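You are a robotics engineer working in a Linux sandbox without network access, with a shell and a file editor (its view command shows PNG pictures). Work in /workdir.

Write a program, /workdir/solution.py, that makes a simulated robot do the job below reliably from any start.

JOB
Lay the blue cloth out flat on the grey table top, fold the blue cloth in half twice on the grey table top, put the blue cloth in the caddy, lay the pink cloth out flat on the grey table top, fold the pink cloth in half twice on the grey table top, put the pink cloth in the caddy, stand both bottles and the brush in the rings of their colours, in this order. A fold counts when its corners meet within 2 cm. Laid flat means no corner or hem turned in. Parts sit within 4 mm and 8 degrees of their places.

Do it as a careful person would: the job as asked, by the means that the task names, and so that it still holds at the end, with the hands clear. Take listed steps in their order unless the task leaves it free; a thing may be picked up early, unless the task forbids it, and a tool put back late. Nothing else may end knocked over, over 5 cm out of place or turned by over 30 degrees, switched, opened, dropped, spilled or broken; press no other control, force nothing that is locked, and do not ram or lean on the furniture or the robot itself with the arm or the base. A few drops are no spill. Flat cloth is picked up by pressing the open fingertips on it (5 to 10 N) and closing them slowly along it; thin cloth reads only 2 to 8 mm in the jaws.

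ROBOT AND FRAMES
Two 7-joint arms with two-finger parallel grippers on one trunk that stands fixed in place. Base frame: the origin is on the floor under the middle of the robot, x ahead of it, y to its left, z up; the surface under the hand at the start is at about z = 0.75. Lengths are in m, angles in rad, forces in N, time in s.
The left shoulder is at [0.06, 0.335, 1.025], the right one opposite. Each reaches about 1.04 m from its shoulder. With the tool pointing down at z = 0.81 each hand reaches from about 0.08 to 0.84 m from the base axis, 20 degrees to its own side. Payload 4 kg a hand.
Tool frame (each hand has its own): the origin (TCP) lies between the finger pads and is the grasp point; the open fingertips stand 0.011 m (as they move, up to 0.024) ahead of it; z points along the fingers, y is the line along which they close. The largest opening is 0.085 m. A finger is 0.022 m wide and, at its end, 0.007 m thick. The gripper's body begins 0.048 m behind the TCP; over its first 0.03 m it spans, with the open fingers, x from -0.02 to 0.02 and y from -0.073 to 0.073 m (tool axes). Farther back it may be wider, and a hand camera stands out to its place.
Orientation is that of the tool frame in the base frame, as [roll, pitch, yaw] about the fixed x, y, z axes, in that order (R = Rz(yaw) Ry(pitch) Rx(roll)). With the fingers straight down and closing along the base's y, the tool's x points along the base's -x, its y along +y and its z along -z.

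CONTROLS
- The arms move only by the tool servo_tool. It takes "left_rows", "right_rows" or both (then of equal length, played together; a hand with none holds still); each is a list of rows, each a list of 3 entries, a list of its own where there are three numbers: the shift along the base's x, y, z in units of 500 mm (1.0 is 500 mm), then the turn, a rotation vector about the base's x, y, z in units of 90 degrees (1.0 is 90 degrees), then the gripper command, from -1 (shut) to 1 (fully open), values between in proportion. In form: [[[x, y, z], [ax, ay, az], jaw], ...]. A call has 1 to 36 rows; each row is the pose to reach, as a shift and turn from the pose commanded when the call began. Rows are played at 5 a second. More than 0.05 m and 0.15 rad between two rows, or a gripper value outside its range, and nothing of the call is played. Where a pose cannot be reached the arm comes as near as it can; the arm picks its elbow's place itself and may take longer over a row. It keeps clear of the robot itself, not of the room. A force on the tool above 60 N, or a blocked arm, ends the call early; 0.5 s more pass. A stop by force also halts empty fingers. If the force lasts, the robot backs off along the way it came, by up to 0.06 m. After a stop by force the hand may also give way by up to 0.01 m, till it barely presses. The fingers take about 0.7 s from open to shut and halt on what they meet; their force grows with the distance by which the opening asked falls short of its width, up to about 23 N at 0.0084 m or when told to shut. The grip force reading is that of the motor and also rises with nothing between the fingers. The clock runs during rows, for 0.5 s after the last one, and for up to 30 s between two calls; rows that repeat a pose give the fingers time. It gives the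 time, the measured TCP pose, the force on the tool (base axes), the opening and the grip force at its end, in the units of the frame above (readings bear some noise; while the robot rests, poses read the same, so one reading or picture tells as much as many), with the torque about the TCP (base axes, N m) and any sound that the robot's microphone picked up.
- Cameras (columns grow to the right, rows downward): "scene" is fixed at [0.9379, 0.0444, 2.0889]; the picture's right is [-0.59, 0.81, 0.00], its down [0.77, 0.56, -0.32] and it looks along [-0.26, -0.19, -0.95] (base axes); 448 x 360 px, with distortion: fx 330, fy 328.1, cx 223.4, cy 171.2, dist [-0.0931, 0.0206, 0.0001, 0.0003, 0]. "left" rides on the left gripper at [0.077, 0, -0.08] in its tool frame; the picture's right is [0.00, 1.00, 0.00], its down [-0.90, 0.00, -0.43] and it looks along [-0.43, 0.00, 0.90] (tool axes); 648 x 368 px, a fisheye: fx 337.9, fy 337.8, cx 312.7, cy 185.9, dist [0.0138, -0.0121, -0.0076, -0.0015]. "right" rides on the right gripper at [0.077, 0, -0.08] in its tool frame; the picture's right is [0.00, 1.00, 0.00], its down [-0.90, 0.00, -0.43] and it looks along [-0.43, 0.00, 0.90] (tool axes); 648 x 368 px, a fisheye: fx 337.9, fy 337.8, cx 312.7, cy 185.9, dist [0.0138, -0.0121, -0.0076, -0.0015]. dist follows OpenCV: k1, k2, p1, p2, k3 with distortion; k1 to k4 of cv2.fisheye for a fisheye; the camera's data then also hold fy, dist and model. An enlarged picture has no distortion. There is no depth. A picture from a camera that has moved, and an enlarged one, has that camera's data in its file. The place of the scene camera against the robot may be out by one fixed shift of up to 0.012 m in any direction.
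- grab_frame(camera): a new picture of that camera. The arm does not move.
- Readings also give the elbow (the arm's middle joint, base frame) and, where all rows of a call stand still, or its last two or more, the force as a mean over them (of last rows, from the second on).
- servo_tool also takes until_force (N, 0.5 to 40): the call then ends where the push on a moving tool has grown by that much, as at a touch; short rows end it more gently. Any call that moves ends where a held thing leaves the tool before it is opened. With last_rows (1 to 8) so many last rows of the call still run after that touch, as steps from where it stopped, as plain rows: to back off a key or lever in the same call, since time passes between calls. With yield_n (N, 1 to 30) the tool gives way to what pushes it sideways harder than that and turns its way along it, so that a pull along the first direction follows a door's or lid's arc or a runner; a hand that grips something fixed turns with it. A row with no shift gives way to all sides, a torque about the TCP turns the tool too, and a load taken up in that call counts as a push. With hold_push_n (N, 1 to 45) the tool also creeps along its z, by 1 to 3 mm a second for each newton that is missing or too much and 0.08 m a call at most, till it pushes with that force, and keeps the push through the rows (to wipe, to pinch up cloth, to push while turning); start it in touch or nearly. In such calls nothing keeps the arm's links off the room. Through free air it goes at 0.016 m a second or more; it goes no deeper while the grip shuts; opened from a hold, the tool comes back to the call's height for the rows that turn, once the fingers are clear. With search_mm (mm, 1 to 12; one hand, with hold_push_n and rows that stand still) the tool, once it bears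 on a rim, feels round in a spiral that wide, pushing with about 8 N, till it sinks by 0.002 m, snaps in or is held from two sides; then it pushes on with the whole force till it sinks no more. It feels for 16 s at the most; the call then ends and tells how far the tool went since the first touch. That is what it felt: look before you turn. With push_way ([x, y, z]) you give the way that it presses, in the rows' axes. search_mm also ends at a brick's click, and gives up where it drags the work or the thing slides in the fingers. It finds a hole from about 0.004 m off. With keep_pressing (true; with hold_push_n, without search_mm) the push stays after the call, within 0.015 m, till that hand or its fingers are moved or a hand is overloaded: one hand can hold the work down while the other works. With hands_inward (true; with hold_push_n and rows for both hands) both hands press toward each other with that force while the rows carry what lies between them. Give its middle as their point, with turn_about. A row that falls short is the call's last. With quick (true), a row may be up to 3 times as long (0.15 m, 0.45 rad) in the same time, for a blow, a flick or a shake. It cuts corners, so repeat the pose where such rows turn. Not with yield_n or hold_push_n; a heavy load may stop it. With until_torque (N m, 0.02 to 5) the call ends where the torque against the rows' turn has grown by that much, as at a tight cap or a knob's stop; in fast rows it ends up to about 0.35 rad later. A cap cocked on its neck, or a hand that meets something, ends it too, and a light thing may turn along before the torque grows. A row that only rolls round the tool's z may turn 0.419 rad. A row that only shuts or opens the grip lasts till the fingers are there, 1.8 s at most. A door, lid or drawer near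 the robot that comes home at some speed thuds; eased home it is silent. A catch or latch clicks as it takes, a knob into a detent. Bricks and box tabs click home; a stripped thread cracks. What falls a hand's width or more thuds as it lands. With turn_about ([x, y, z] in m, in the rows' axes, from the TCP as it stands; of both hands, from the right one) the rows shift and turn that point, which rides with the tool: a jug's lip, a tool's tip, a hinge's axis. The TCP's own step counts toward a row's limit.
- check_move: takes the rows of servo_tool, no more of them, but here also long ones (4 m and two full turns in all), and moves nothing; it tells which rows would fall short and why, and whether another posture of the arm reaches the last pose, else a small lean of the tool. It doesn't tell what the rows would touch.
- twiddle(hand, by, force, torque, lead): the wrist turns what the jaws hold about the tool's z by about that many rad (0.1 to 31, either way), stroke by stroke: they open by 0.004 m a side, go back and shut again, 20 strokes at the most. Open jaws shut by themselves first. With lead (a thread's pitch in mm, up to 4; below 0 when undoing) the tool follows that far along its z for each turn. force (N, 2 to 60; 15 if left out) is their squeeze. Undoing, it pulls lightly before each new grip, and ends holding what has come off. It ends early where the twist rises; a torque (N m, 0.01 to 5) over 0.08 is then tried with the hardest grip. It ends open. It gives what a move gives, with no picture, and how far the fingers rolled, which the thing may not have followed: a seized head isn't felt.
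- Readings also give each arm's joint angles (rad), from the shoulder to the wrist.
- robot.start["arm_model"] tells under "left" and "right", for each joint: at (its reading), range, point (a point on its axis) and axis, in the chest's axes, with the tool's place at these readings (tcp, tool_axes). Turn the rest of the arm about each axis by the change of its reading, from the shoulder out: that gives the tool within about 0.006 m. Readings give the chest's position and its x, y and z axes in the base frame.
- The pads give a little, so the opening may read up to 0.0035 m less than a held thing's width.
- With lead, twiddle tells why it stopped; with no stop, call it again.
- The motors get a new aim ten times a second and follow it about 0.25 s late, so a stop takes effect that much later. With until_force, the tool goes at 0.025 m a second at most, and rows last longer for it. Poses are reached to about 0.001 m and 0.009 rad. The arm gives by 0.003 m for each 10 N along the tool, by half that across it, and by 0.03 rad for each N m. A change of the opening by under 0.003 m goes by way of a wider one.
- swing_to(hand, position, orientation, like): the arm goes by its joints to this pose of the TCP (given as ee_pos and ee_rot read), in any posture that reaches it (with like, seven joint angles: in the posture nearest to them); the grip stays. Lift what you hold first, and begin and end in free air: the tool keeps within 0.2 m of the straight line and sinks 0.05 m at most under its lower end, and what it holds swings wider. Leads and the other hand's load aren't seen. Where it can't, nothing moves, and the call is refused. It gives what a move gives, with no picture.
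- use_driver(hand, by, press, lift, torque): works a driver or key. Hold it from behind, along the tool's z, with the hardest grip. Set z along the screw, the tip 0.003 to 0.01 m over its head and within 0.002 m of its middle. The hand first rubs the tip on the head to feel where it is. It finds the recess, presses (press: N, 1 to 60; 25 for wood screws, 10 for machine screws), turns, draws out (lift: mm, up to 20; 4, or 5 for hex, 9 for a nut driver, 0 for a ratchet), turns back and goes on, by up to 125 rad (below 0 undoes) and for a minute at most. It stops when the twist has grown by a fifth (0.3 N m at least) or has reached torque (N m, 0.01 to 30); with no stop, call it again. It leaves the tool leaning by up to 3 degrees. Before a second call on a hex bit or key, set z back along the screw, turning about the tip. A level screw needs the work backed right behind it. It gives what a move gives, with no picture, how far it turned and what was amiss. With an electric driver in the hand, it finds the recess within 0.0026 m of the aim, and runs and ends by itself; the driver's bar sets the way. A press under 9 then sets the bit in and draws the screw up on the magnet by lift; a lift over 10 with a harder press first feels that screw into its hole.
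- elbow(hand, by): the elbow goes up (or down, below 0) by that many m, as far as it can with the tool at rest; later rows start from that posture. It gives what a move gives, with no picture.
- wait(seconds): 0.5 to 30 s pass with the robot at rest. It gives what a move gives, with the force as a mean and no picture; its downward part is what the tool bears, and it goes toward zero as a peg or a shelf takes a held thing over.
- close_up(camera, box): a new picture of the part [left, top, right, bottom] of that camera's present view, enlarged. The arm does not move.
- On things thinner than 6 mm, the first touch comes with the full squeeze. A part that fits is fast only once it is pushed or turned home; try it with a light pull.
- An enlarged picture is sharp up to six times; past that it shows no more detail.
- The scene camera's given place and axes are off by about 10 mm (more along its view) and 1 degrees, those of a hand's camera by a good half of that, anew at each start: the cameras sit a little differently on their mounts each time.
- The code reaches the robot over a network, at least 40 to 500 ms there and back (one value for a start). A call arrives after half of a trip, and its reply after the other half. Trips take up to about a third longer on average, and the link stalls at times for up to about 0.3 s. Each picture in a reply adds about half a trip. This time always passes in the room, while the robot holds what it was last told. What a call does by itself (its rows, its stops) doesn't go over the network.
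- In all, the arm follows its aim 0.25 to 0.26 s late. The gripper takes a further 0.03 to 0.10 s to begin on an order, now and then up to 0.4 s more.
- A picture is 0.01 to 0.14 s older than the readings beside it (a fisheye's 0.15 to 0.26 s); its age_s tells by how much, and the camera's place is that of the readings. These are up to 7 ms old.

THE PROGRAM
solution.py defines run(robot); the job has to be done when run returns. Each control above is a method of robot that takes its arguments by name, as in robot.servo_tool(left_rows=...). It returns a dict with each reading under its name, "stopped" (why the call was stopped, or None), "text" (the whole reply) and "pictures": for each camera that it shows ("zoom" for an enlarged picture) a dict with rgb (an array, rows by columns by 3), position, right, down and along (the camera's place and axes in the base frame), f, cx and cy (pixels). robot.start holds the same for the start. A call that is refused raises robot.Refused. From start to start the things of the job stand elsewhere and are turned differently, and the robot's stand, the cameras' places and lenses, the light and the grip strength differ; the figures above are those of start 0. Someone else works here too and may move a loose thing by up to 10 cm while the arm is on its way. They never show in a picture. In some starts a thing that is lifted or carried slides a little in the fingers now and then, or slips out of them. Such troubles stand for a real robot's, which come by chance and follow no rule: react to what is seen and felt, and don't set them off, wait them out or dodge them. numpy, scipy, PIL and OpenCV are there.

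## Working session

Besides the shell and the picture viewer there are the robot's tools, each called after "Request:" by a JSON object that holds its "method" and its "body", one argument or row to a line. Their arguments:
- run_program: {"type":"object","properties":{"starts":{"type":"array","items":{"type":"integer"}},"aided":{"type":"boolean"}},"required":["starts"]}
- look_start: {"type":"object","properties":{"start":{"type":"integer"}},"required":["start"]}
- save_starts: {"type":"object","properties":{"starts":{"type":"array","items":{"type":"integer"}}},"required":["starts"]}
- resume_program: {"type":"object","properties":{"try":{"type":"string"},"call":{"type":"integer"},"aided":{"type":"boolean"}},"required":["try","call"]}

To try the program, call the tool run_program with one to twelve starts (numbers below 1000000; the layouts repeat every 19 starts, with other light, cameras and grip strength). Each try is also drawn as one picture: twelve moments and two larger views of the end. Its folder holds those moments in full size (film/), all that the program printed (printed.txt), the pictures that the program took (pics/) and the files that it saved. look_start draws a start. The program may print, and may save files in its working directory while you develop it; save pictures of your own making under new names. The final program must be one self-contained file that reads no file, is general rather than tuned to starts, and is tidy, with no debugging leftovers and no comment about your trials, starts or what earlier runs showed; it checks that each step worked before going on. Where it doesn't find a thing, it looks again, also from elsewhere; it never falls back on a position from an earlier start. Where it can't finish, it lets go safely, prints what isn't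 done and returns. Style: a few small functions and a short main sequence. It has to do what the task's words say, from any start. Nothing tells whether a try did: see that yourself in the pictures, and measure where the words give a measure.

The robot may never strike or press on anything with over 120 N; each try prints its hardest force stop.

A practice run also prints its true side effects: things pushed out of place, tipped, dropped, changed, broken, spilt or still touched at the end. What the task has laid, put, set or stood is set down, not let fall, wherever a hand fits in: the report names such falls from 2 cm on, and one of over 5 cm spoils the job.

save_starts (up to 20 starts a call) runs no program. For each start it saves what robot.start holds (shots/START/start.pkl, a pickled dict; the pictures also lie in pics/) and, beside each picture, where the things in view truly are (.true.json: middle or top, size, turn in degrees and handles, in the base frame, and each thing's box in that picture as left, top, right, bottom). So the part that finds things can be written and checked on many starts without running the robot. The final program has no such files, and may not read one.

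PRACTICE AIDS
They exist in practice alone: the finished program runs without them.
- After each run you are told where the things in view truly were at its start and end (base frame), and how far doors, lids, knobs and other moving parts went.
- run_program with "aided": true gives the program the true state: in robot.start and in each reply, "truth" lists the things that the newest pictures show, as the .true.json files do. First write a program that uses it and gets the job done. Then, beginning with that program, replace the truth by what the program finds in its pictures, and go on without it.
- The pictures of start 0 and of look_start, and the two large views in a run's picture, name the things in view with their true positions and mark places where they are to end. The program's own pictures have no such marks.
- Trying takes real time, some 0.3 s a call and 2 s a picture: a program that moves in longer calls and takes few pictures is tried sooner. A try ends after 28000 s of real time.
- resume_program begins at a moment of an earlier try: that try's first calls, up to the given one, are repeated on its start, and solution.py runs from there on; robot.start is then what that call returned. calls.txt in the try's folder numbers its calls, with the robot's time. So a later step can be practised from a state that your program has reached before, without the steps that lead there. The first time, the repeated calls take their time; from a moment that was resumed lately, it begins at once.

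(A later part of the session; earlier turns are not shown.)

```bash
cd /workdir; cat dev/b_see.py dev/c_cloth.py
```

```text
# ---------------------------------------------------------------- cameras

CAMERA_ON_TOOL = np.array([0.077, 0.0, -0.08 - FINGERTIP])
WIDE, NARROW = [130, 30, 496, 230], [170, 20, 456, 240]
LEFT_VIEW = dict(yaw=180, slant=(-5, 14), distance=0.36)
# Hue, its tolerance and the least saturation, in OpenCV's units.
COLOURS = {"blue": (106, 9, 95), "pink": (169, 9, 50),
           "teal": (87, 8, 75), "red": (1, 5, 85), "yellow": (23, 7, 100)}


def axes(pic):
    return np.array([pic["right"], pic["down"], pic["along"]])


def remounted(pic, error):
    """The picture with its camera shifted and turned by the error of the mount."""
    right, down, along = Rotation.from_rotvec(error[3:]).as_matrix().T @ axes(pic)
    return dict(pic, position=pic["position"] + error[:3] @ axes(pic), right=right, down=down, along=along)


def lens(pic):
    matrix = np.array([[pic["f"], 0, pic["cx"]], [0, pic.get("fy", pic["f"]), pic["cy"]], [0, 0, 1]])
    return cv2.fisheye if pic.get("model") == "fisheye" else cv2, matrix, np.array(pic.get("dist", [0.0] * 4))


def rays(pic, pixels):
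    model, matrix, dist = lens(pic)
    flat = model.undistortPoints(np.asarray(pixels, float).reshape(-1, 1, 2), matrix, dist).reshape(-1, 2)
    return unit(flat @ axes(pic)[:2] + pic["along"])


def on_plane(pic, pixels, height):
    way = rays(pic, pixels)
    return (pic["position"] + way * (TABLE + height - pic["position"][2]) / np.minimum(way[:, 2:], -0.01))[:, :2]


def pixels_of(pic, points):
    """Where points are in a picture that has no distortion."""
    seen = (points - pic["position"]) @ axes(pic).T
    return pic["f"] * seen[..., :2] / np.maximum(seen[..., 2:], 0.01) + [pic["cx"], pic["cy"]]


def colour_mask(pic, colour):
    """Pixels of that colour, after the cast that the grey things show is taken out."""
    rgb = cv2.GaussianBlur(pic["rgb"], (0, 0), 0.8)
    grey = cv2.inRange(cv2.cvtColor(rgb, cv2.COLOR_RGB2HSV), (0, 0, 50), (180, 80, 245))
    cast = np.array(cv2.mean(rgb, grey)[:3]) + 1
    hsv = cv2.cvtColor((rgb * (cast.min() / cast)).astype(np.uint8), cv2.COLOR_RGB2HSV).astype(int)
    hue, tolerance, saturation = COLOURS[colour]
    near = np.abs((hsv[..., 0] - hue + 90) % 180 - 90) <= tolerance
    return (near & (hsv[..., 1] >= saturation) & (hsv[..., 2] >= 18)).astype(np.uint8)


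def view(rig, hand, xy, distance=0.42, yaw=90, slant=(0, 0), box=WIDE):
    """A hand camera's picture of a place on the table, from as nearly above as the arm reaches."""
    def pose(extra):
        tip = slant + extra * outward(hand, xy) - 15 * heading(yaw * SIDE[hand])
        gaze = attitude(yaw * SIDE[hand], *tip).apply(CAMERA_ON_TOOL + distance * np.array([-0.259, 0, 0.966]))
        return np.array([*(at(xy, 0) - gaze), yaw * SIDE[hand], *tip, OPEN])
    poses = [pose(extra) for extra in range(0, 46, 3)]
    goal = next((p for p in poses if in_reach(hand, p)), poses[-1])
    travel(rig, {hand: goal})
    rig.wait(0.5)
    return rig.picture(hand, box)


def outlooks(rig, xy):
    """The hands' pictures of the table round xy, from one place after another."""
    for shift in ((0, 0), (0, -0.15), (-0.15, 0), (0.15, 0), (0, 0.3), (0, 0.6)):
        spot = np.add(xy, shift)
        yield view(rig, "left", spot, **LEFT_VIEW) if spot[1] > rig.between + 0.1 else view(rig, "right", spot)


def features(pic):
    grey = cv2.createCLAHE(4.0, (8, 8)).apply(cv2.cvtColor(pic["rgb"], cv2.COLOR_RGB2GRAY))
    points, codes = cv2.SIFT_create(4000, contrastThreshold=0.01).detectAndCompute(grey, None)
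    return np.array([point.pt for point in points]), codes


def matches(first, second):
    pairs = [a for a, b in cv2.BFMatcher().knnMatch(first[1], second[1], 2) if a.distance < 0.75 * b.distance]
    return first[0][[m.queryIdx for m in pairs]], second[0][[m.trainIdx for m in pairs]]


def calibrate(rig, hand, xy):
    """Finds the mount error with which four views of the cloth's weave at xy agree."""
    yaws = (30, 80, 130, 200) if hand == "right" else (290, 255, 215, 175)
    views = zip((0.3, 0.24, 0.36, 0.27), yaws, ((20, 0), (0, -10 * SIDE[hand]), (0, 0), (-8, 0)))
    pics = [view(rig, hand, xy, *style, NARROW) for style in views]
    found = [features(pic) for pic in pics]
    pairs = [(i, j, *matches(found[i], found[j])) for i, j in itertools.combinations(range(len(pics)), 2)]

    def gaps(error):
        true = [remounted(pic, error) for pic in pics]
        return np.concatenate([0.05 * error] + [
            unit(np.cross(rays(true[i], a), rays(true[j], b))) @ (true[i]["position"] - true[j]["position"])
            for i, j, a, b in pairs if len(a)])
    error = np.zeros(6)
    for scale in (0.003, 0.0005):
        error = least_squares(gaps, error, loss="cauchy", f_scale=scale).x
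    if np.sum(np.abs(gaps(error)) < 0.0005) > 100 and norm(error[:3]) < 0.02 and norm(error[3:]) < 0.035:
        rig.mount[hand] = error


# ---------------------------------------------------------------- seeing cloth

CLOTH = 0.26  # side of a cloth
STEP = 0.002  # spacing of the points of an outline


def area(outline):
    return cv2.contourArea(outline.astype(np.float32))


def middle(outline):
    return (outline.min(axis=0) + outline.max(axis=0)) / 2


def depth_in(outline, xy):
    return cv2.pointPolygonTest(outline.astype(np.float32), (float(xy[0]), float(xy[1])), True)


def cloth_outline(pic, colour, height=0.003):
    """The cloth's outline on the table, anticlockwise, and whether all of it is in the picture."""
    mask = cv2.morphologyEx(colour_mask(pic, colour), cv2.MORPH_CLOSE, np.ones((3, 3)))
    blobs = cv2.findContours(mask, cv2.RETR_EXTERNAL, cv2.CHAIN_APPROX_NONE)[0]
    if not blobs:
        return None, False
    pixels = max(blobs, key=cv2.contourArea)[:, 0]
    points = on_plane(pic, gaussian_filter1d(pixels.astype(float), 1.0, axis=0, mode="wrap"), height)
    if area(points) < 0.003:
        return None, False
    run = np.r_[0, np.cumsum(norm(np.diff(points, axis=0)))]
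    outline = np.array([np.interp(np.arange(0, run[-1], STEP), run, c) for c in points.T]).T
    return outline, pixels.min() > 0 and (pixels < np.array(mask.shape[::-1]) - 1).all()


def locate_cloth(rig, colour):
    """Roughly where the cloth lies, by the scene camera or else by looking about with the hands."""
    travel(rig, {})
    outline, _ = cloth_outline(rig.picture("scene"), colour, 0.015)
    for hand, xy in (("left", (0.55, 0.25)), ("right", (0.55, 0.0)), ("right", (0.55, -0.3))):
        if outline is None:
            view(rig, hand, xy)
            outline, _ = cloth_outline(rig.picture(hand), colour, 0.015)
    if outline is None:
        raise Unfinished(f"the {colour} cloth is not to be seen")
    return middle(outline)


def see_cloth(rig, colour, xy, hand="right"):
    """The outline of the cloth, which is expected near xy."""
    for _ in range(4):
        style = dict(yaw=180, slant=(-5, 14), distance=0.36) if hand == "left" else {}
        outline, whole = cloth_outline(view(rig, hand, xy, **style), colour)
        if whole and norm(middle(outline) - xy) < 0.08:
            return outline
        xy = locate_cloth(rig, colour) if outline is None else middle(outline)
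    raise Unfinished(f"there is no clear view of the {colour} cloth")


def tips(outline):
    """The outline's points: their index, and how much each looks like a corner of the cloth (0 to 1)."""
    def angles(reach):
        back, ahead = (np.roll(outline, k, axis=0) - outline for k in (reach, -reach))
        return (bearing(back.T) - bearing(ahead.T)) % 360
    fine, plain, broad = angles(4), angles(9), angles(22)
    found = np.flatnonzero((plain == minimum_filter1d(plain, 17, mode="wrap")) & (plain < 145))
    unlike = (np.maximum(0, fine - 105) / 35) ** 2 + ((plain - 88) / 40) ** 2 + ((broad - 88) / 35) ** 2
    return [(i, 1 / (1 + unlike[i])) for i in found]


def fit_box(outline):
    """Corners of the four straight sides that fit the outline: near right, far right, far left, near left."""
    centre, size, angle = cv2.minAreaRect(outline.astype(np.float32))
    ways = [heading(nearest(angle, 0, 90) + turn) for turn in (180, 270, 0, 90)]
    lines = []
    for way in ways:
        out, along = (outline - centre) @ way, (outline - centre) @ across(way)
        side = (out > 0) & (np.abs(along) < 0.8 * np.abs(along).max())
        if side.sum() < 2:
            side = out > 0
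        dx, dy, x, y = cv2.fitLine(outline[side].astype(np.float32) * 1000, cv2.DIST_L1, 0, 0.01, 0.001).ravel()
        lines.append(np.cross([x / 1000, y / 1000, 1], [dx, dy, 0]))
    meets = np.cross(lines, np.roll(lines, -1, axis=0))
    return meets[:, :2] / (meets[:, 2:] + 1e-12)


def box_faults(outline, box):
    """The length of each side, the gap at each corner, and the outline's largest stray from the box."""
    sides = norm(box - np.roll(box, -1, axis=0))
    gaps = np.array([norm(outline - corner).min() for corner in box])
    return sides, gaps, max(abs(depth_in(box, point)) for point in outline)


# ---------------------------------------------------------------- handling cloth

FLAP = 0.021  # an edge swept in over this width stands up between the fingers without doubling over
PINCH = 0.05  # opening with which a pinch begins
SHUTTING = (0, 0, *np.linspace(0, 1, 8), 1)


def holds_cloth(rig, hand):
    return rig.width(hand) > 0.0008


def leaning(xy, yaw, back, lean, opening=0.0):
    """Fingertips on the table at xy, the wrist leaning toward `back`."""
    return make_pose(xy, 0.011 * abs(np.sin(np.radians(lean))), yaw, -lean * back, opening)


def grip_pose(hand, xy, yaw, back, leans):
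    """A pinch at xy with the first of the leans that the arm reaches."""
    poses = [leaning(xy, yaw, back, lean, PINCH) for lean in leans]
    return next((pose for pose in poses if in_reach(hand, pose)), None)


def pair_poses(left, right):
    """Pinches for both hands that close across the line between them, or None if the hands cannot."""
    gap, poses = norm(left - right), {}
    for hand, xy, back in (("left", left, unit(left - right)), ("right", right, unit(right - left))):
        yaw, least = nearest(bearing(-back), 270 * SIDE[hand]), np.interp(gap, (0.09, 0.16), (12, 4))
        if not wrist_allows(hand, xy, yaw):
            yaw, least = yaw - 180 * SIDE[hand], np.interp(gap, (0.12, 0.21), (32, 6))
        poses[hand] = grip_pose(hand, xy, yaw, back, [*np.arange(least, 32, 4), *([0, -6, -12] if gap > 0.19 else [])])
        if poses[hand] is None:
            return None
    return poses


def pinch_spot(outline, tip, way):
    """Where to pinch near a tip, closing across `way`, so that the inner finger stands on cloth."""
    offsets = np.arange(-0.07, 0.071, STEP)
    for inset in (0.018, 0.024, 0.03, 0.036, 0.042):
        on = [s for s in offsets if depth_in(outline, tip + inset * way + s * across(way)) > 0]
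        if len(on) * STEP > 0.038:
            break
    if not on:
        return tip + 0.02 * unit(middle(outline) - tip)
    offset = on[0] + 0.009 if abs(on[0]) < abs(on[-1]) else on[-1] - 0.009
    return tip + inset * way + offset * across(way)


def drawn_back(opening):
    """How far open fingertips stand behind shut ones."""
    return 0.013 * (max(0, opening - 0.015) / 0.07) ** 2


def gather(rig, poses, sweeps, shares=SHUTTING):
    """Presses the open fingertips down and shuts them, each hand shifting by its sweep; gives the hands that hold."""
    rig.move({h: [changed(pose, rise=0.002 - drawn_back(pose[6]))] for h, pose in poses.items()}, speed=0.05)

    def closing(hand, share):
        pose = poses[hand]
        rise = rig.pose[hand][2] - pose[2] + drawn_back(pose[6]) - drawn_back((1 - share) * pose[6])
        return changed(pose, share * sweeps.get(hand, np.zeros(2)), rise, opening=(1 - share) * pose[6])
    rig.move({h: [closing(h, share) for share in shares] for h in poses}, hold_push_n=10 if sweeps else 8)
    rig.move({h: [changed(rig.pose[h], rise=0.025)] for h in poses}, speed=0.1)
    return [hand for hand in poses if holds_cloth(rig, hand)]


def approach(rig, poses):
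    return travel(rig, {h: changed(pose, rise=0.03) for h, pose in poses.items()})


def pinch(rig, poses):
    return gather(rig, poses, {}) if approach(rig, poses) else []


def sweeping(clamps, way, opening):
    """Poses and sweeps with which the inner finger stays on its clamp while the outer one comes along `way`."""
    return ({h: changed(pose, -way * opening / 2, opening=opening) for h, pose in clamps.items()},
            dict.fromkeys(clamps, way * opening / 2))


def withdraw(rig, hand):
    """Takes an empty hand away from the other one, which stays."""
    away = unit((rig.pose[hand] - rig.pose[OTHER[hand]])[:2])
    rig.move({hand: [reaching(hand, changed(rig.pose[hand], 0.06 * away, 0.06, opening=PINCH)),
                     changed(rest_pose(rig, hand), (0, 0.08 * SIDE[hand]))]}, **BRISK)


def wiping(pose, way, wipe=0.045, opening=0.035):
    """A path that opens away from the cloth and strokes the pinched hem out along `way` with the inner finger."""
    stations = ((0, 0), (0, 0), (wipe, 0), (wipe, 0), (wipe, 0.03))
    return [changed(pose, (opening / 2 + shift) * way, rise, opening=opening) for shift, rise in stations]


def let_go(rig, hands, way):
    rig.move({hand: wiping(rig.pose[hand], way) for hand in hands}, speed=0.07)


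def trail(rig, hand, start, end):
    """Lets the cloth hang from one hand, then draws it out on the table from start to end."""
    way, yaw = unit(end - start), nearest(bearing(end - start) + 90, 205 * SIDE[hand], 180)
    up = changed(rig.pose[hand], 0.25 * (start - rig.pose[hand][:2]), 0.22)
    top = make_pose(start, 0.37, yaw, 25 * outward(hand, start))
    if rig.move({hand: [reaching(hand, up), reaching(hand, top)]}, spin=12, quick=True):
        rig.move({hand: [reaching(hand, make_pose(end - 0.03 * way, 0.036, yaw)),
                         reaching(hand, make_pose(end, 0.009, yaw))]}, speed=0.18)
    let_go(rig, [hand], way)


def spread(rig, place, front):
    """Lifts the cloth with both hands, pulls it taut and draws it onto the table over the front edge."""
    yaws = {hand: nearest(90, rig.pose[hand][3] - bearing(rig.pose["left"] - rig.pose["right"]) + 90, 180)
            for hand in HANDS}
    top, far = (place[0] - 0.06, CLOTH + 0.03, 0), place[0] + CLOTH / 2

    def pose(hand, gap, lean, x, height, tip):
        y = place[1] + max(0, gap - 0.22) / 2 + SIDE[hand] * gap / 2
        return make_pose((x, y), height, yaws[hand], (tip, -lean * SIDE[hand]))

    def path(hand, gap, stations):
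        leans = range(20 if abs(yaws[hand]) < 180 and gap < 0.21 else 8, 26, 2)
        lean = next((lean for lean in leans if in_reach(hand, pose(hand, gap, lean, far + 0.04, 0.04, 0))), 26)
        return [reaching(hand, pose(hand, gap, lean, *station)) for station in stations]

    def move(gap, *stations, **options):
        return rig.move({hand: path(hand, gap, stations) for hand in HANDS}, **options)

    def apart():
        return norm(rig.pose["left"][:2] - rig.pose["right"][:2])
    if move(apart(), (top[0], 0.22, 0), top):
        if apart() < 0.16:
            rig.wait(0.5)
        move(1.36 * CLOTH, top, speed=0.025, until_force=3)
    held = [hand for hand in HANDS if holds_cloth(rig, hand)]
    if len(held) == 2:
        move(apart() - 0.006, (front - 0.05, 0.27, -15), (front - 0.05, 0.18, -20),
             (far - 0.07, 0.026, 0), (far - 0.025, 0.006, 0), speed=0.15)
        let_go(rig, HANDS, X[:2])
        return []
    return held


def best_single(outline, hand, dice):
    """A pinch for one hand at the likeliest corner within its reach."""
    centre, choices = middle(outline), []
    for i, likeness in tips(outline):
        way = unit(outline[norm(outline - outline[i]) < 0.03].mean(axis=0) - outline[i])
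        choices.append((likeness + 3 * norm(outline[i] - centre) + dice(), outline[i] + 0.02 * way, across(way)))
    choices.sort(key=lambda choice: -choice[0])
    for _, xy, back in choices + [(0, centre, -outward(hand, centre))]:
        back = -back if back @ outward(hand, xy) > 0 else back
        pose = grip_pose(hand, xy, nearest(bearing(back), 205 * SIDE[hand], 180), back, range(0, 25, 4))
        if pose is not None:
            return {hand: pose}
    return None


def best_pair(outline, last, dice):
    """Pinches at the two tips likeliest to be neighbouring corners, other than those held last."""
    choices = []
    for (i, first), (j, second) in itertools.combinations(tips(outline), 2):
        gap = norm(outline[i] - outline[j])
        if gap > 0.14:
            straight = gap / (STEP * min(j - i, len(outline) - j + i))
            again = sum(norm(last - outline[k]).min() < 0.06 for k in (i, j)) if len(last) == 2 else 0
            handy = abs(outline[i, 1] - outline[j, 1]) / gap
            score = (first + second + 2 * straight + 1 / (1 + ((gap - 0.25) / 0.05) ** 2)
                     + 0.25 * handy - 0.2 * again ** 2 + dice())
            choices.append((score, *sorted((outline[i], outline[j]), key=lambda p: -p[1])))
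    for _, left, right in sorted(choices, key=lambda choice: -choice[0]):
        way = unit(left - right)
        poses = pair_poses(pinch_spot(outline, left, -way), pinch_spot(outline, right, way))
        if poses:
            return poses
    return None


def fetch(rig, colour, start, end):
    """Takes the cloth from where it lies with the left hand and draws it out from start to end."""
    random = np.random.default_rng(0)
    xy = locate_cloth(rig, colour)
    for attempt in range(6):
        outline = see_cloth(rig, colour, xy, "left")
        xy, poses = middle(outline), best_single(outline, "left", lambda: random.normal(0, 0.2 * attempt))
        if poses and pinch(rig, poses):
            return trail(rig, "left", start, end)
    raise Unfinished(f"the {colour} cloth could not be picked up")


def is_flat(outline):
    sides, gaps, stray = box_faults(outline, fit_box(outline))
    return np.abs(sides - CLOTH).max() < 0.014 and gaps.max() < 0.008 and stray < 0.01


def flatten(rig, colour, place, front):
    """Spreads the cloth again and again, by ever better corners, till it lies flat; gives its outline."""
    random, last = np.random.default_rng(int(rig.reply["time"])), []
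    for attempt in range(ROUNDS):
        outline = see_cloth(rig, colour, place)
        if is_flat(outline):
            return outline

        def dice():
            return random.normal(0, min(0.3, 0.04 * attempt))
        poses = best_pair(outline, last, dice) or best_single(outline, "left", dice) or best_single(outline, "right", dice)
        if not poses:
            break
        held = pinch(rig, poses)
        last = []
        if len(held) == 2:
            held = spread(rig, place, front)
            last = [] if held else np.array([rig.pose[h][:2] - [0.035, 0] for h in HANDS])
        if held:
            withdraw(rig, OTHER[held[0]])
            trail(rig, held[0], place + [0, 0.03 - 0.14 * SIDE[held[0]]], place + [0, 0.03 + 0.12 * SIDE[held[0]]])
    raise Unfinished(f"the {colour} cloth does not lie flat")
```

```bash
cd /workdir; cat dev/d_fold.py dev/z.py dev/x.py dev/debug.py dev/mk.sh
```

```text
# ---------------------------------------------------------------- folding and stowing

def left_behind(rig, hand, colour, way):
    """Whether a layer of the lifted edge still lies outside the fingers."""
    pic = rig.picture(hand, [213, 100, 413, 300])
    pixels = np.argwhere(colour_mask(pic, colour)[::4, ::4])[:, ::-1] * 4
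    if not len(pixels):
        return False
    points = on_plane(pic, pixels, 0.003) - rig.pose[hand][:2]
    count = np.sum((points @ way < -0.008) & (norm(points) < 0.05))
    log("NOTE b", count)
    return count > 400


def edge_grips(corners, way, leans):
    """For each hand a pose on the edge between the corners, a little in from its own one."""
    grips = {}
    for hand, corner, lean in zip(HANDS, corners, leans):
        back = across(way) * np.sign((corner - corners.mean(axis=0)) @ across(way))
        grips[hand] = leaning(corner - INSET * back, nearest(bearing(-back), 180 * SIDE[hand]), back, lean)
    return grips


def take_edge(rig, grips, way, depths, well_held):
    """Sweeps an edge into the fingers, deeper each time a hand fails; gives each hand's depth, or None."""
    taken = {}
    for depth in depths:
        poses, sweeps = sweeping({h: changed(grips[h], depth * way) for h in grips if h not in taken}, way, depth + 0.012)
        if depth == depths[0] and not approach(rig, poses):
            return None
        taken.update({hand: depth for hand in gather(rig, poses, sweeps) if well_held(hand)})
        if len(taken) == len(grips):
            return taken
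    return None


def lay_over(rig, lays):
    """Carries the held edge in an arc to these poses; tells whether both hands kept it."""
    arc = ((0.2, 0.055), (0.5, 0.075), (0.8, 0.045), (1, 0.012), (1, 0))
    starts = {h: changed(rig.pose[h], rise=lays[h][2] - rig.pose[h][2]) for h in HANDS}
    rig.move({h: [reaching(h, changed(starts[h] + share * (lays[h] - starts[h]), rise=rise)) for share, rise in arc]
              for h in HANDS}, speed=0.1)
    return all(holds_cloth(rig, hand) for hand in HANDS)


def lay_poses(corners, goals, way, leans, depths, height):
    """Where the hands must hold the edge for its corners to fall on the goals."""
    shrink = min(1, norm(corners[0] - corners[1]) / norm(goals[0] - goals[1]))
    grips = edge_grips(goals.mean(axis=0) + shrink * (goals - goals.mean(axis=0)), way, leans)
    return {h: changed(grips[h], (0.005 - depths[h]) * way, height) for h in HANDS}


def inward(box, ends):
    way = across(unit(box[ends[0]] - box[ends[1]]))
    return way * np.sign(way @ (box.mean(axis=0) - box[ends[0]]))


def ripple(rig, box):
    """Pinches the near right corner and smooths it again, so that it rises with the upper layer in the second fold."""
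    way = inward(box, (0, 1))
    clamp = changed(edge_grips(box[[0, 1]], way, (0, 0))["left"], 0.05 * way)
    poses, sweeps = sweeping({"left": clamp}, way, 0.038)
    if approach(rig, poses):
        gather(rig, poses, sweeps, (*SHUTTING, *np.linspace(1, RIPPLE, 6)))


def first_fold(rig, box):
    """Lays the far hem on the near one."""
    way, corners = inward(box, (2, 1)), box[[2, 1]]
    leans = [next((lean for lean in range(4, 28, 4)
                   if in_reach(h, changed(edge_grips(corners, way, (lean, lean))[h], -0.01 * way, 0.03))), 28) for h in HANDS]
    depths = take_edge(rig, edge_grips(corners, way, leans), way, (FLAP, 0.024, 0.03), lambda hand: True)
    way = -inward(box, (3, 0))
    if depths and lay_over(rig, lay_poses(corners, box[[3, 0]], way, leans, depths, 0.006)):
        return rig.move({h: wiping(rig.pose[h], way, depths[h] + 0.012, 0.024) for h in HANDS}, speed=0.07)
    return False


def second_fold(rig, colour, box):
    """Lays the strip's right end on its left one; the left hand tips over, so that the corners come to lie flat."""
    way, corners = inward(box, (0, 1)), box[[0, 1]]
    depths = take_edge(rig, edge_grips(corners, way, (10, 10)), way, (FLAP, 0.027, 0.034),
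                       lambda hand: hand == "right" or not left_behind(rig, hand, colour, way))
    if not depths:
        return False
    peek(rig)
    way = -inward(box, (3, 2))
    lays = lay_poses(corners, box[[3, 2]], way, (4, 0), depths, 0.01)
    lays["left"] = changed(lays["left"], tip=-TILT * way)
    lays["right"][4:6] = reaching("right", changed(lays["right"], 0.05 * way, 0.03))[4:6]
    if not lay_over(rig, lays):
        return False
    snap(rig, "left")
    slid = changed(rig.pose["left"], -0.012 * way, 0.0045)
    return rig.move({"left": wiping(slid, way, 0.04, 0.014), "right": wiping(rig.pose["right"], way, 0.033, 0.024)}, speed=0.07)


def stow(rig, box, caddy, along):
    """Takes the folded cloth by its last fold and draws it over the caddy's rim, to lie that far along the caddy."""
    way = inward(box, (0, 1))
    grip = make_pose(box[:2].mean(axis=0), 0, nearest(bearing(way) + 90, -180))
    grip[4:6] = grip_pose("right", grip[:2] + 0.04 * way, grip[3], across(way), range(0, 40, 4))[4:6]
    if not take_edge(rig, {"right": grip}, way, (0.025, 0.03, 0.035), lambda hand: True):
        return False
    stations = ((0.2, 0.15), (0.14, 0.13), (0.06, 0.115), (-0.03, 0.035), (-0.045, 0.014))
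    path = [changed(rig.pose["right"], 0.03 * way, 0.05), changed(rig.pose["right"], 0.04 * way, 0.13),
            *(make_pose(on_caddy(caddy, (along, side)), height, nearest(caddy[2], -180, 180)) for side, height in stations)]
    rig.move({"right": [reaching("right", pose) for pose in path]}, speed=0.1)
    pose = changed(rig.pose["right"], opening=0.022)
    return rig.move({"right": [pose, pose, pose, changed(pose, rise=0.05)]}, speed=0.05)


def is_folded(outline, width):
    """Whether the outline is a clean box half a cloth deep and that wide."""
    sides, gaps, stray = box_faults(outline, fit_box(outline))
    return np.abs(sides - [CLOTH / 2, width] * 2).max() < 0.022 and stray < 0.02


def fold_and_stow(rig, colour, place, caddy, along):
    box = fit_box(flatten(rig, colour, place, caddy[0] - 0.222))
    ripple(rig, box)
    first_fold(rig, fit_box(see_cloth(rig, colour, place)))
    outline = see_cloth(rig, colour, place - [CLOTH / 4, 0])
    if not is_folded(outline, CLOTH):
        return False
    second_fold(rig, colour, fit_box(outline))
    outline = see_cloth(rig, colour, place + [-CLOTH / 4, CLOTH / 4])
    if not is_folded(outline, CLOTH / 2):
        return False
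    stow(rig, fit_box(outline), caddy, along)
    return is_folded(see_cloth(rig, colour, on_caddy(caddy, (along, 0))), CLOTH / 2)

ROUNDS = 10
INSET = 0.02
MOUNTS = {
 0: {"left": [0.0008, -0.0011, -0.0009, -0.004, 0.011, -0.014], "right": [0.0002, -0.0007, 0.0044, -0.008, 0.0009, 0.0082]},
 2: {"left": [0.0004, -0.003, 0.0078, 0.0092, 0.0011, -0.0111], "right": [0.0036, -0.0001, 0.0042, -0.006, -0.0051, 0.0058]},
 5: {"left": [-0.0039, -0.0034, -0.0007, 0.0002, 0.007, -0.0036], "right": [0.0017, 0.0066, -0.0052, -0.0072, 0.0095, -0.0023]},
 6: {"left": [-0.0031, -0.0017, -0.0152, 0.0017, 0.0006, 0.0247], "right": [-0.0003, 0.0077, 0.0162, 0.0021, -0.0009, 0.0039]},
 9: {"left": [0.0051, -0.0001, -0.0058, 0.0022, -0.0027, 0.0117], "right": [0.0012, -0.0004, -0.0009, -0.0139, -0.0035, 0.0054]},
 17: {"left": [-0.0006, -0.003, 0.0065, 0.0109, -0.001, -0.0087], "right": [0.0012, 0.0035, -0.0003, -0.0021, 0.0016, -0.0043]},
}
CADDY = {0: [0.572, -0.365], 2: [0.472, -0.165], 5: [0.522, -0.215], 6: [0.622, -0.265], 9: [0.572, -0.315], 17: [0.572, -0.365]}
def begin(robot, start, colour):
    global COLOUR
    COLOUR = colour
    rig = Rig(robot)
    rig.mount = {h: np.array(m) for h, m in MOUNTS[start].items()}
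    caddy = np.array(CADDY[start])
    place = np.array([max(0.53, caddy[0] - 0.05), caddy[1] + 0.3]); rig.between = place[1]
    return rig, caddy, place, colour
RIPPLE, TILT = 0.1, 38
def run(robot):
    global COLOUR
    rig = Rig(robot)
    caddy = find_caddy(rig, SHOULDER["right"][:2] + [0.55, 0])
    place = np.array([max(0.52, caddy[0] - 0.06), caddy[1] + 0.3]); rig.between = place[1]
    if locate_cloth(rig, "pink")[1] < place[1] + 0.3:
        fetch(rig, "pink", caddy[:2] + [0.25, 0.69], caddy[:2] + [0.06, 0.69])
    COLOUR = "blue"
    fetch(rig, "blue", place + [0, -0.13], place + [0, 0.13])
    xy = middle(see_cloth(rig, "blue", place))
    for hand in HANDS:
        calibrate(rig, hand, xy)
    fold_and_stow(rig, "blue", place, find_caddy(rig, caddy[:2]), 0.082)


# ---- practice only
import time, pickle, sys
LOG = open("log.txt", "w")
KEPT = []
def log(*a):
    print(*a, file=LOG, flush=True)
def truth(name, things=None):
    return next((t for t in (things or KEPT[-1]["truth"] or []) if t["name"] == name), None)
def dump():
    pickle.dump(KEPT[-1], open("k%03d.pkl" % (len(KEPT) - 1), "wb"))
def fmt(v):
    if isinstance(v, Rig): return ""
    if isinstance(v, Part): return v.colour
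    if isinstance(v, np.ndarray): return str(np.round(v, 4).tolist()) if v.size < 13 else "arr"
    if isinstance(v, dict): return "pic" if "rgb" in v else "{" + ", ".join(f"{fmt(k)}: {fmt(x)}" for k, x in v.items()) + "}"
    if isinstance(v, (list, tuple)): return "(" + ", ".join(map(fmt, v)) + ")"
    if isinstance(v, float): return "%.4f" % v
    return "" if callable(v) else str(v)
class Spy:
    def __init__(self, robot):
        self.r, self.start, self.Refused, self.n, self.t0 = robot, robot.start, robot.Refused, 0, time.time()
    def __getattr__(self, name):
        def call(**k):
            r = getattr(self.r, name)(**k); self.n += 1; self.last = r
            if name in ("swing_to", "elbow"): log("  SWING", k)
            for line in r["text"].split("\n"):
                if "sound" in line or "heard" in line or "thud" in line: log("  SOUND", line)
            return r
        return call
_move, _picture = Rig.move, Rig.picture
def move(self, paths, *a, **k):
    ok = _move(self, paths, *a, **k)
    for h, p in paths.items():
        log("   #%d t=%.0f w%.0f" % (self.robot.n, self.reply["time"], time.time() - self.robot.t0), sys._getframe(1).f_code.co_name, h, "%.3f %.3f %.3f %.0f %.0f %.0f %.3f" % tuple(p[-1]), "miss %.0f" % (1000 * self.miss(h, p[-1])), "w", self.width(h), "F", self.reply[h + "_wrist_force"], "q", *np.round(self.reply[h + "_joint angles"], 1), "elb %.2f" % self.reply[h + "_elbow"][1], "" if ok else "NOTOK", (self.reply["stopped"] or "")[8:80])
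    if not ok and "until_force" not in k: log("     TEXT", " | ".join(l for l in self.reply["text"].split("\n") if not l.startswith(("left_", "right_", "chest", "time")))[:500])
    return ok
def picture(self, camera, box=None):
    pic = _picture(self, camera, box)
    if KEPT: KEPT[-1] = None
    KEPT.append({**{k: v for k, v in pic.items() if k != "rgb"}, "camera": camera, "truth": self.robot.last.get("truth"), "png": cv2.imencode(".jpg", pic["rgb"][..., ::-1], [cv2.IMWRITE_JPEG_QUALITY, 97, cv2.IMWRITE_JPEG_SAMPLING_FACTOR, cv2.IMWRITE_JPEG_SAMPLING_FACTOR_444])[1], "call": self.robot.n, "by": [sys._getframe(i).f_code.co_name for i in (1, 2, 3)]})
    log("   #%d pic" % self.robot.n, len(KEPT) - 1, camera); dump()
    return pic
Rig.move, Rig.picture = move, picture
def trace(name, after=None):
    f = globals().get(name)
    if f is None: return
    def g(*a, **k):
        r = f(*a, **k)
        log(name, fmt(a), "->", fmt(r))
        if after: after(a, r)
        return r
    globals()[name] = g
def after_see(a, r):
    t = truth(a[1] + " cloth") or {}
    KEPT[-1].update(centre=middle(r), colour=a[1]); dump()
    log("SEEN k%03d #%d t=%.0f %s cover %.2f" % (len(KEPT) - 1, a[0].robot.n, a[0].reply["time"], a[1], area(r) / 0.26 ** 2), [np.round(np.array(v) * 1000).astype(int).tolist() for v in box_faults(r, fit_box(r))], t.get("own_corners"), t.get("lies_open"), t.get("top_z"))
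def after_pinch(a, r):
    log("WIDTHS", [a[0].width(h) for h in a[1]])
    if KEPT: KEPT[-1].setdefault("marks", []).extend(p[:2] for p in a[1].values()); KEPT[-1]["note"] = " ".join("%s%.1f" % (h[0], 1000 * a[0].width(h)) for h in a[1]); dump()
trace("see_cloth", after_see); trace("gather", after_pinch); trace("calibrate", lambda a, r: log("MOUNT", fmt(a[0].mount)))
for _n in ("spread", "locate_cloth", "part_in", "ring_in", "caddy_in", "pick_part", "seat_part", "raise_part"): trace(_n)
_run = run
def run(robot):
    try: _run(Spy(robot))
    except Exception:
        import traceback; log("NOTE CRASH", traceback.format_exc().split("\n")[-2]); log(traceback.format_exc())
def peek(rig):
    rig.picture("scene")
    log("NOTE peek #%d" % rig.robot.n, [(t.get("own_corners")) for t in KEPT[-1]["truth"] or [] if t["name"] == COLOUR + " cloth"], [np.round(rig.measured(h)[0], 3).tolist() for h in HANDS])
    for h in (): cv2.imwrite("p%03d%s.png" % (rig.robot.n, h[0]), rig.robot.close_up(camera=h, box=[193, 128, 433, 368])["pictures"]["zoom"]["rgb"][..., ::-1])
def snap(rig, h):
    cv2.imwrite("p%03d%s.png" % (rig.robot.n, h[0]), rig.robot.close_up(camera=h, box=[193, 100, 433, 340])["pictures"]["zoom"]["rgb"][..., ::-1])
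cd /workdir; cat dev/[a-h]_*.py "$@" dev/debug.py > solution.py; python3 -c "import solution"; rm -f log.txt; python3 -m pyflakes solution.py 2>/dev/null | grep -v redefinition
```

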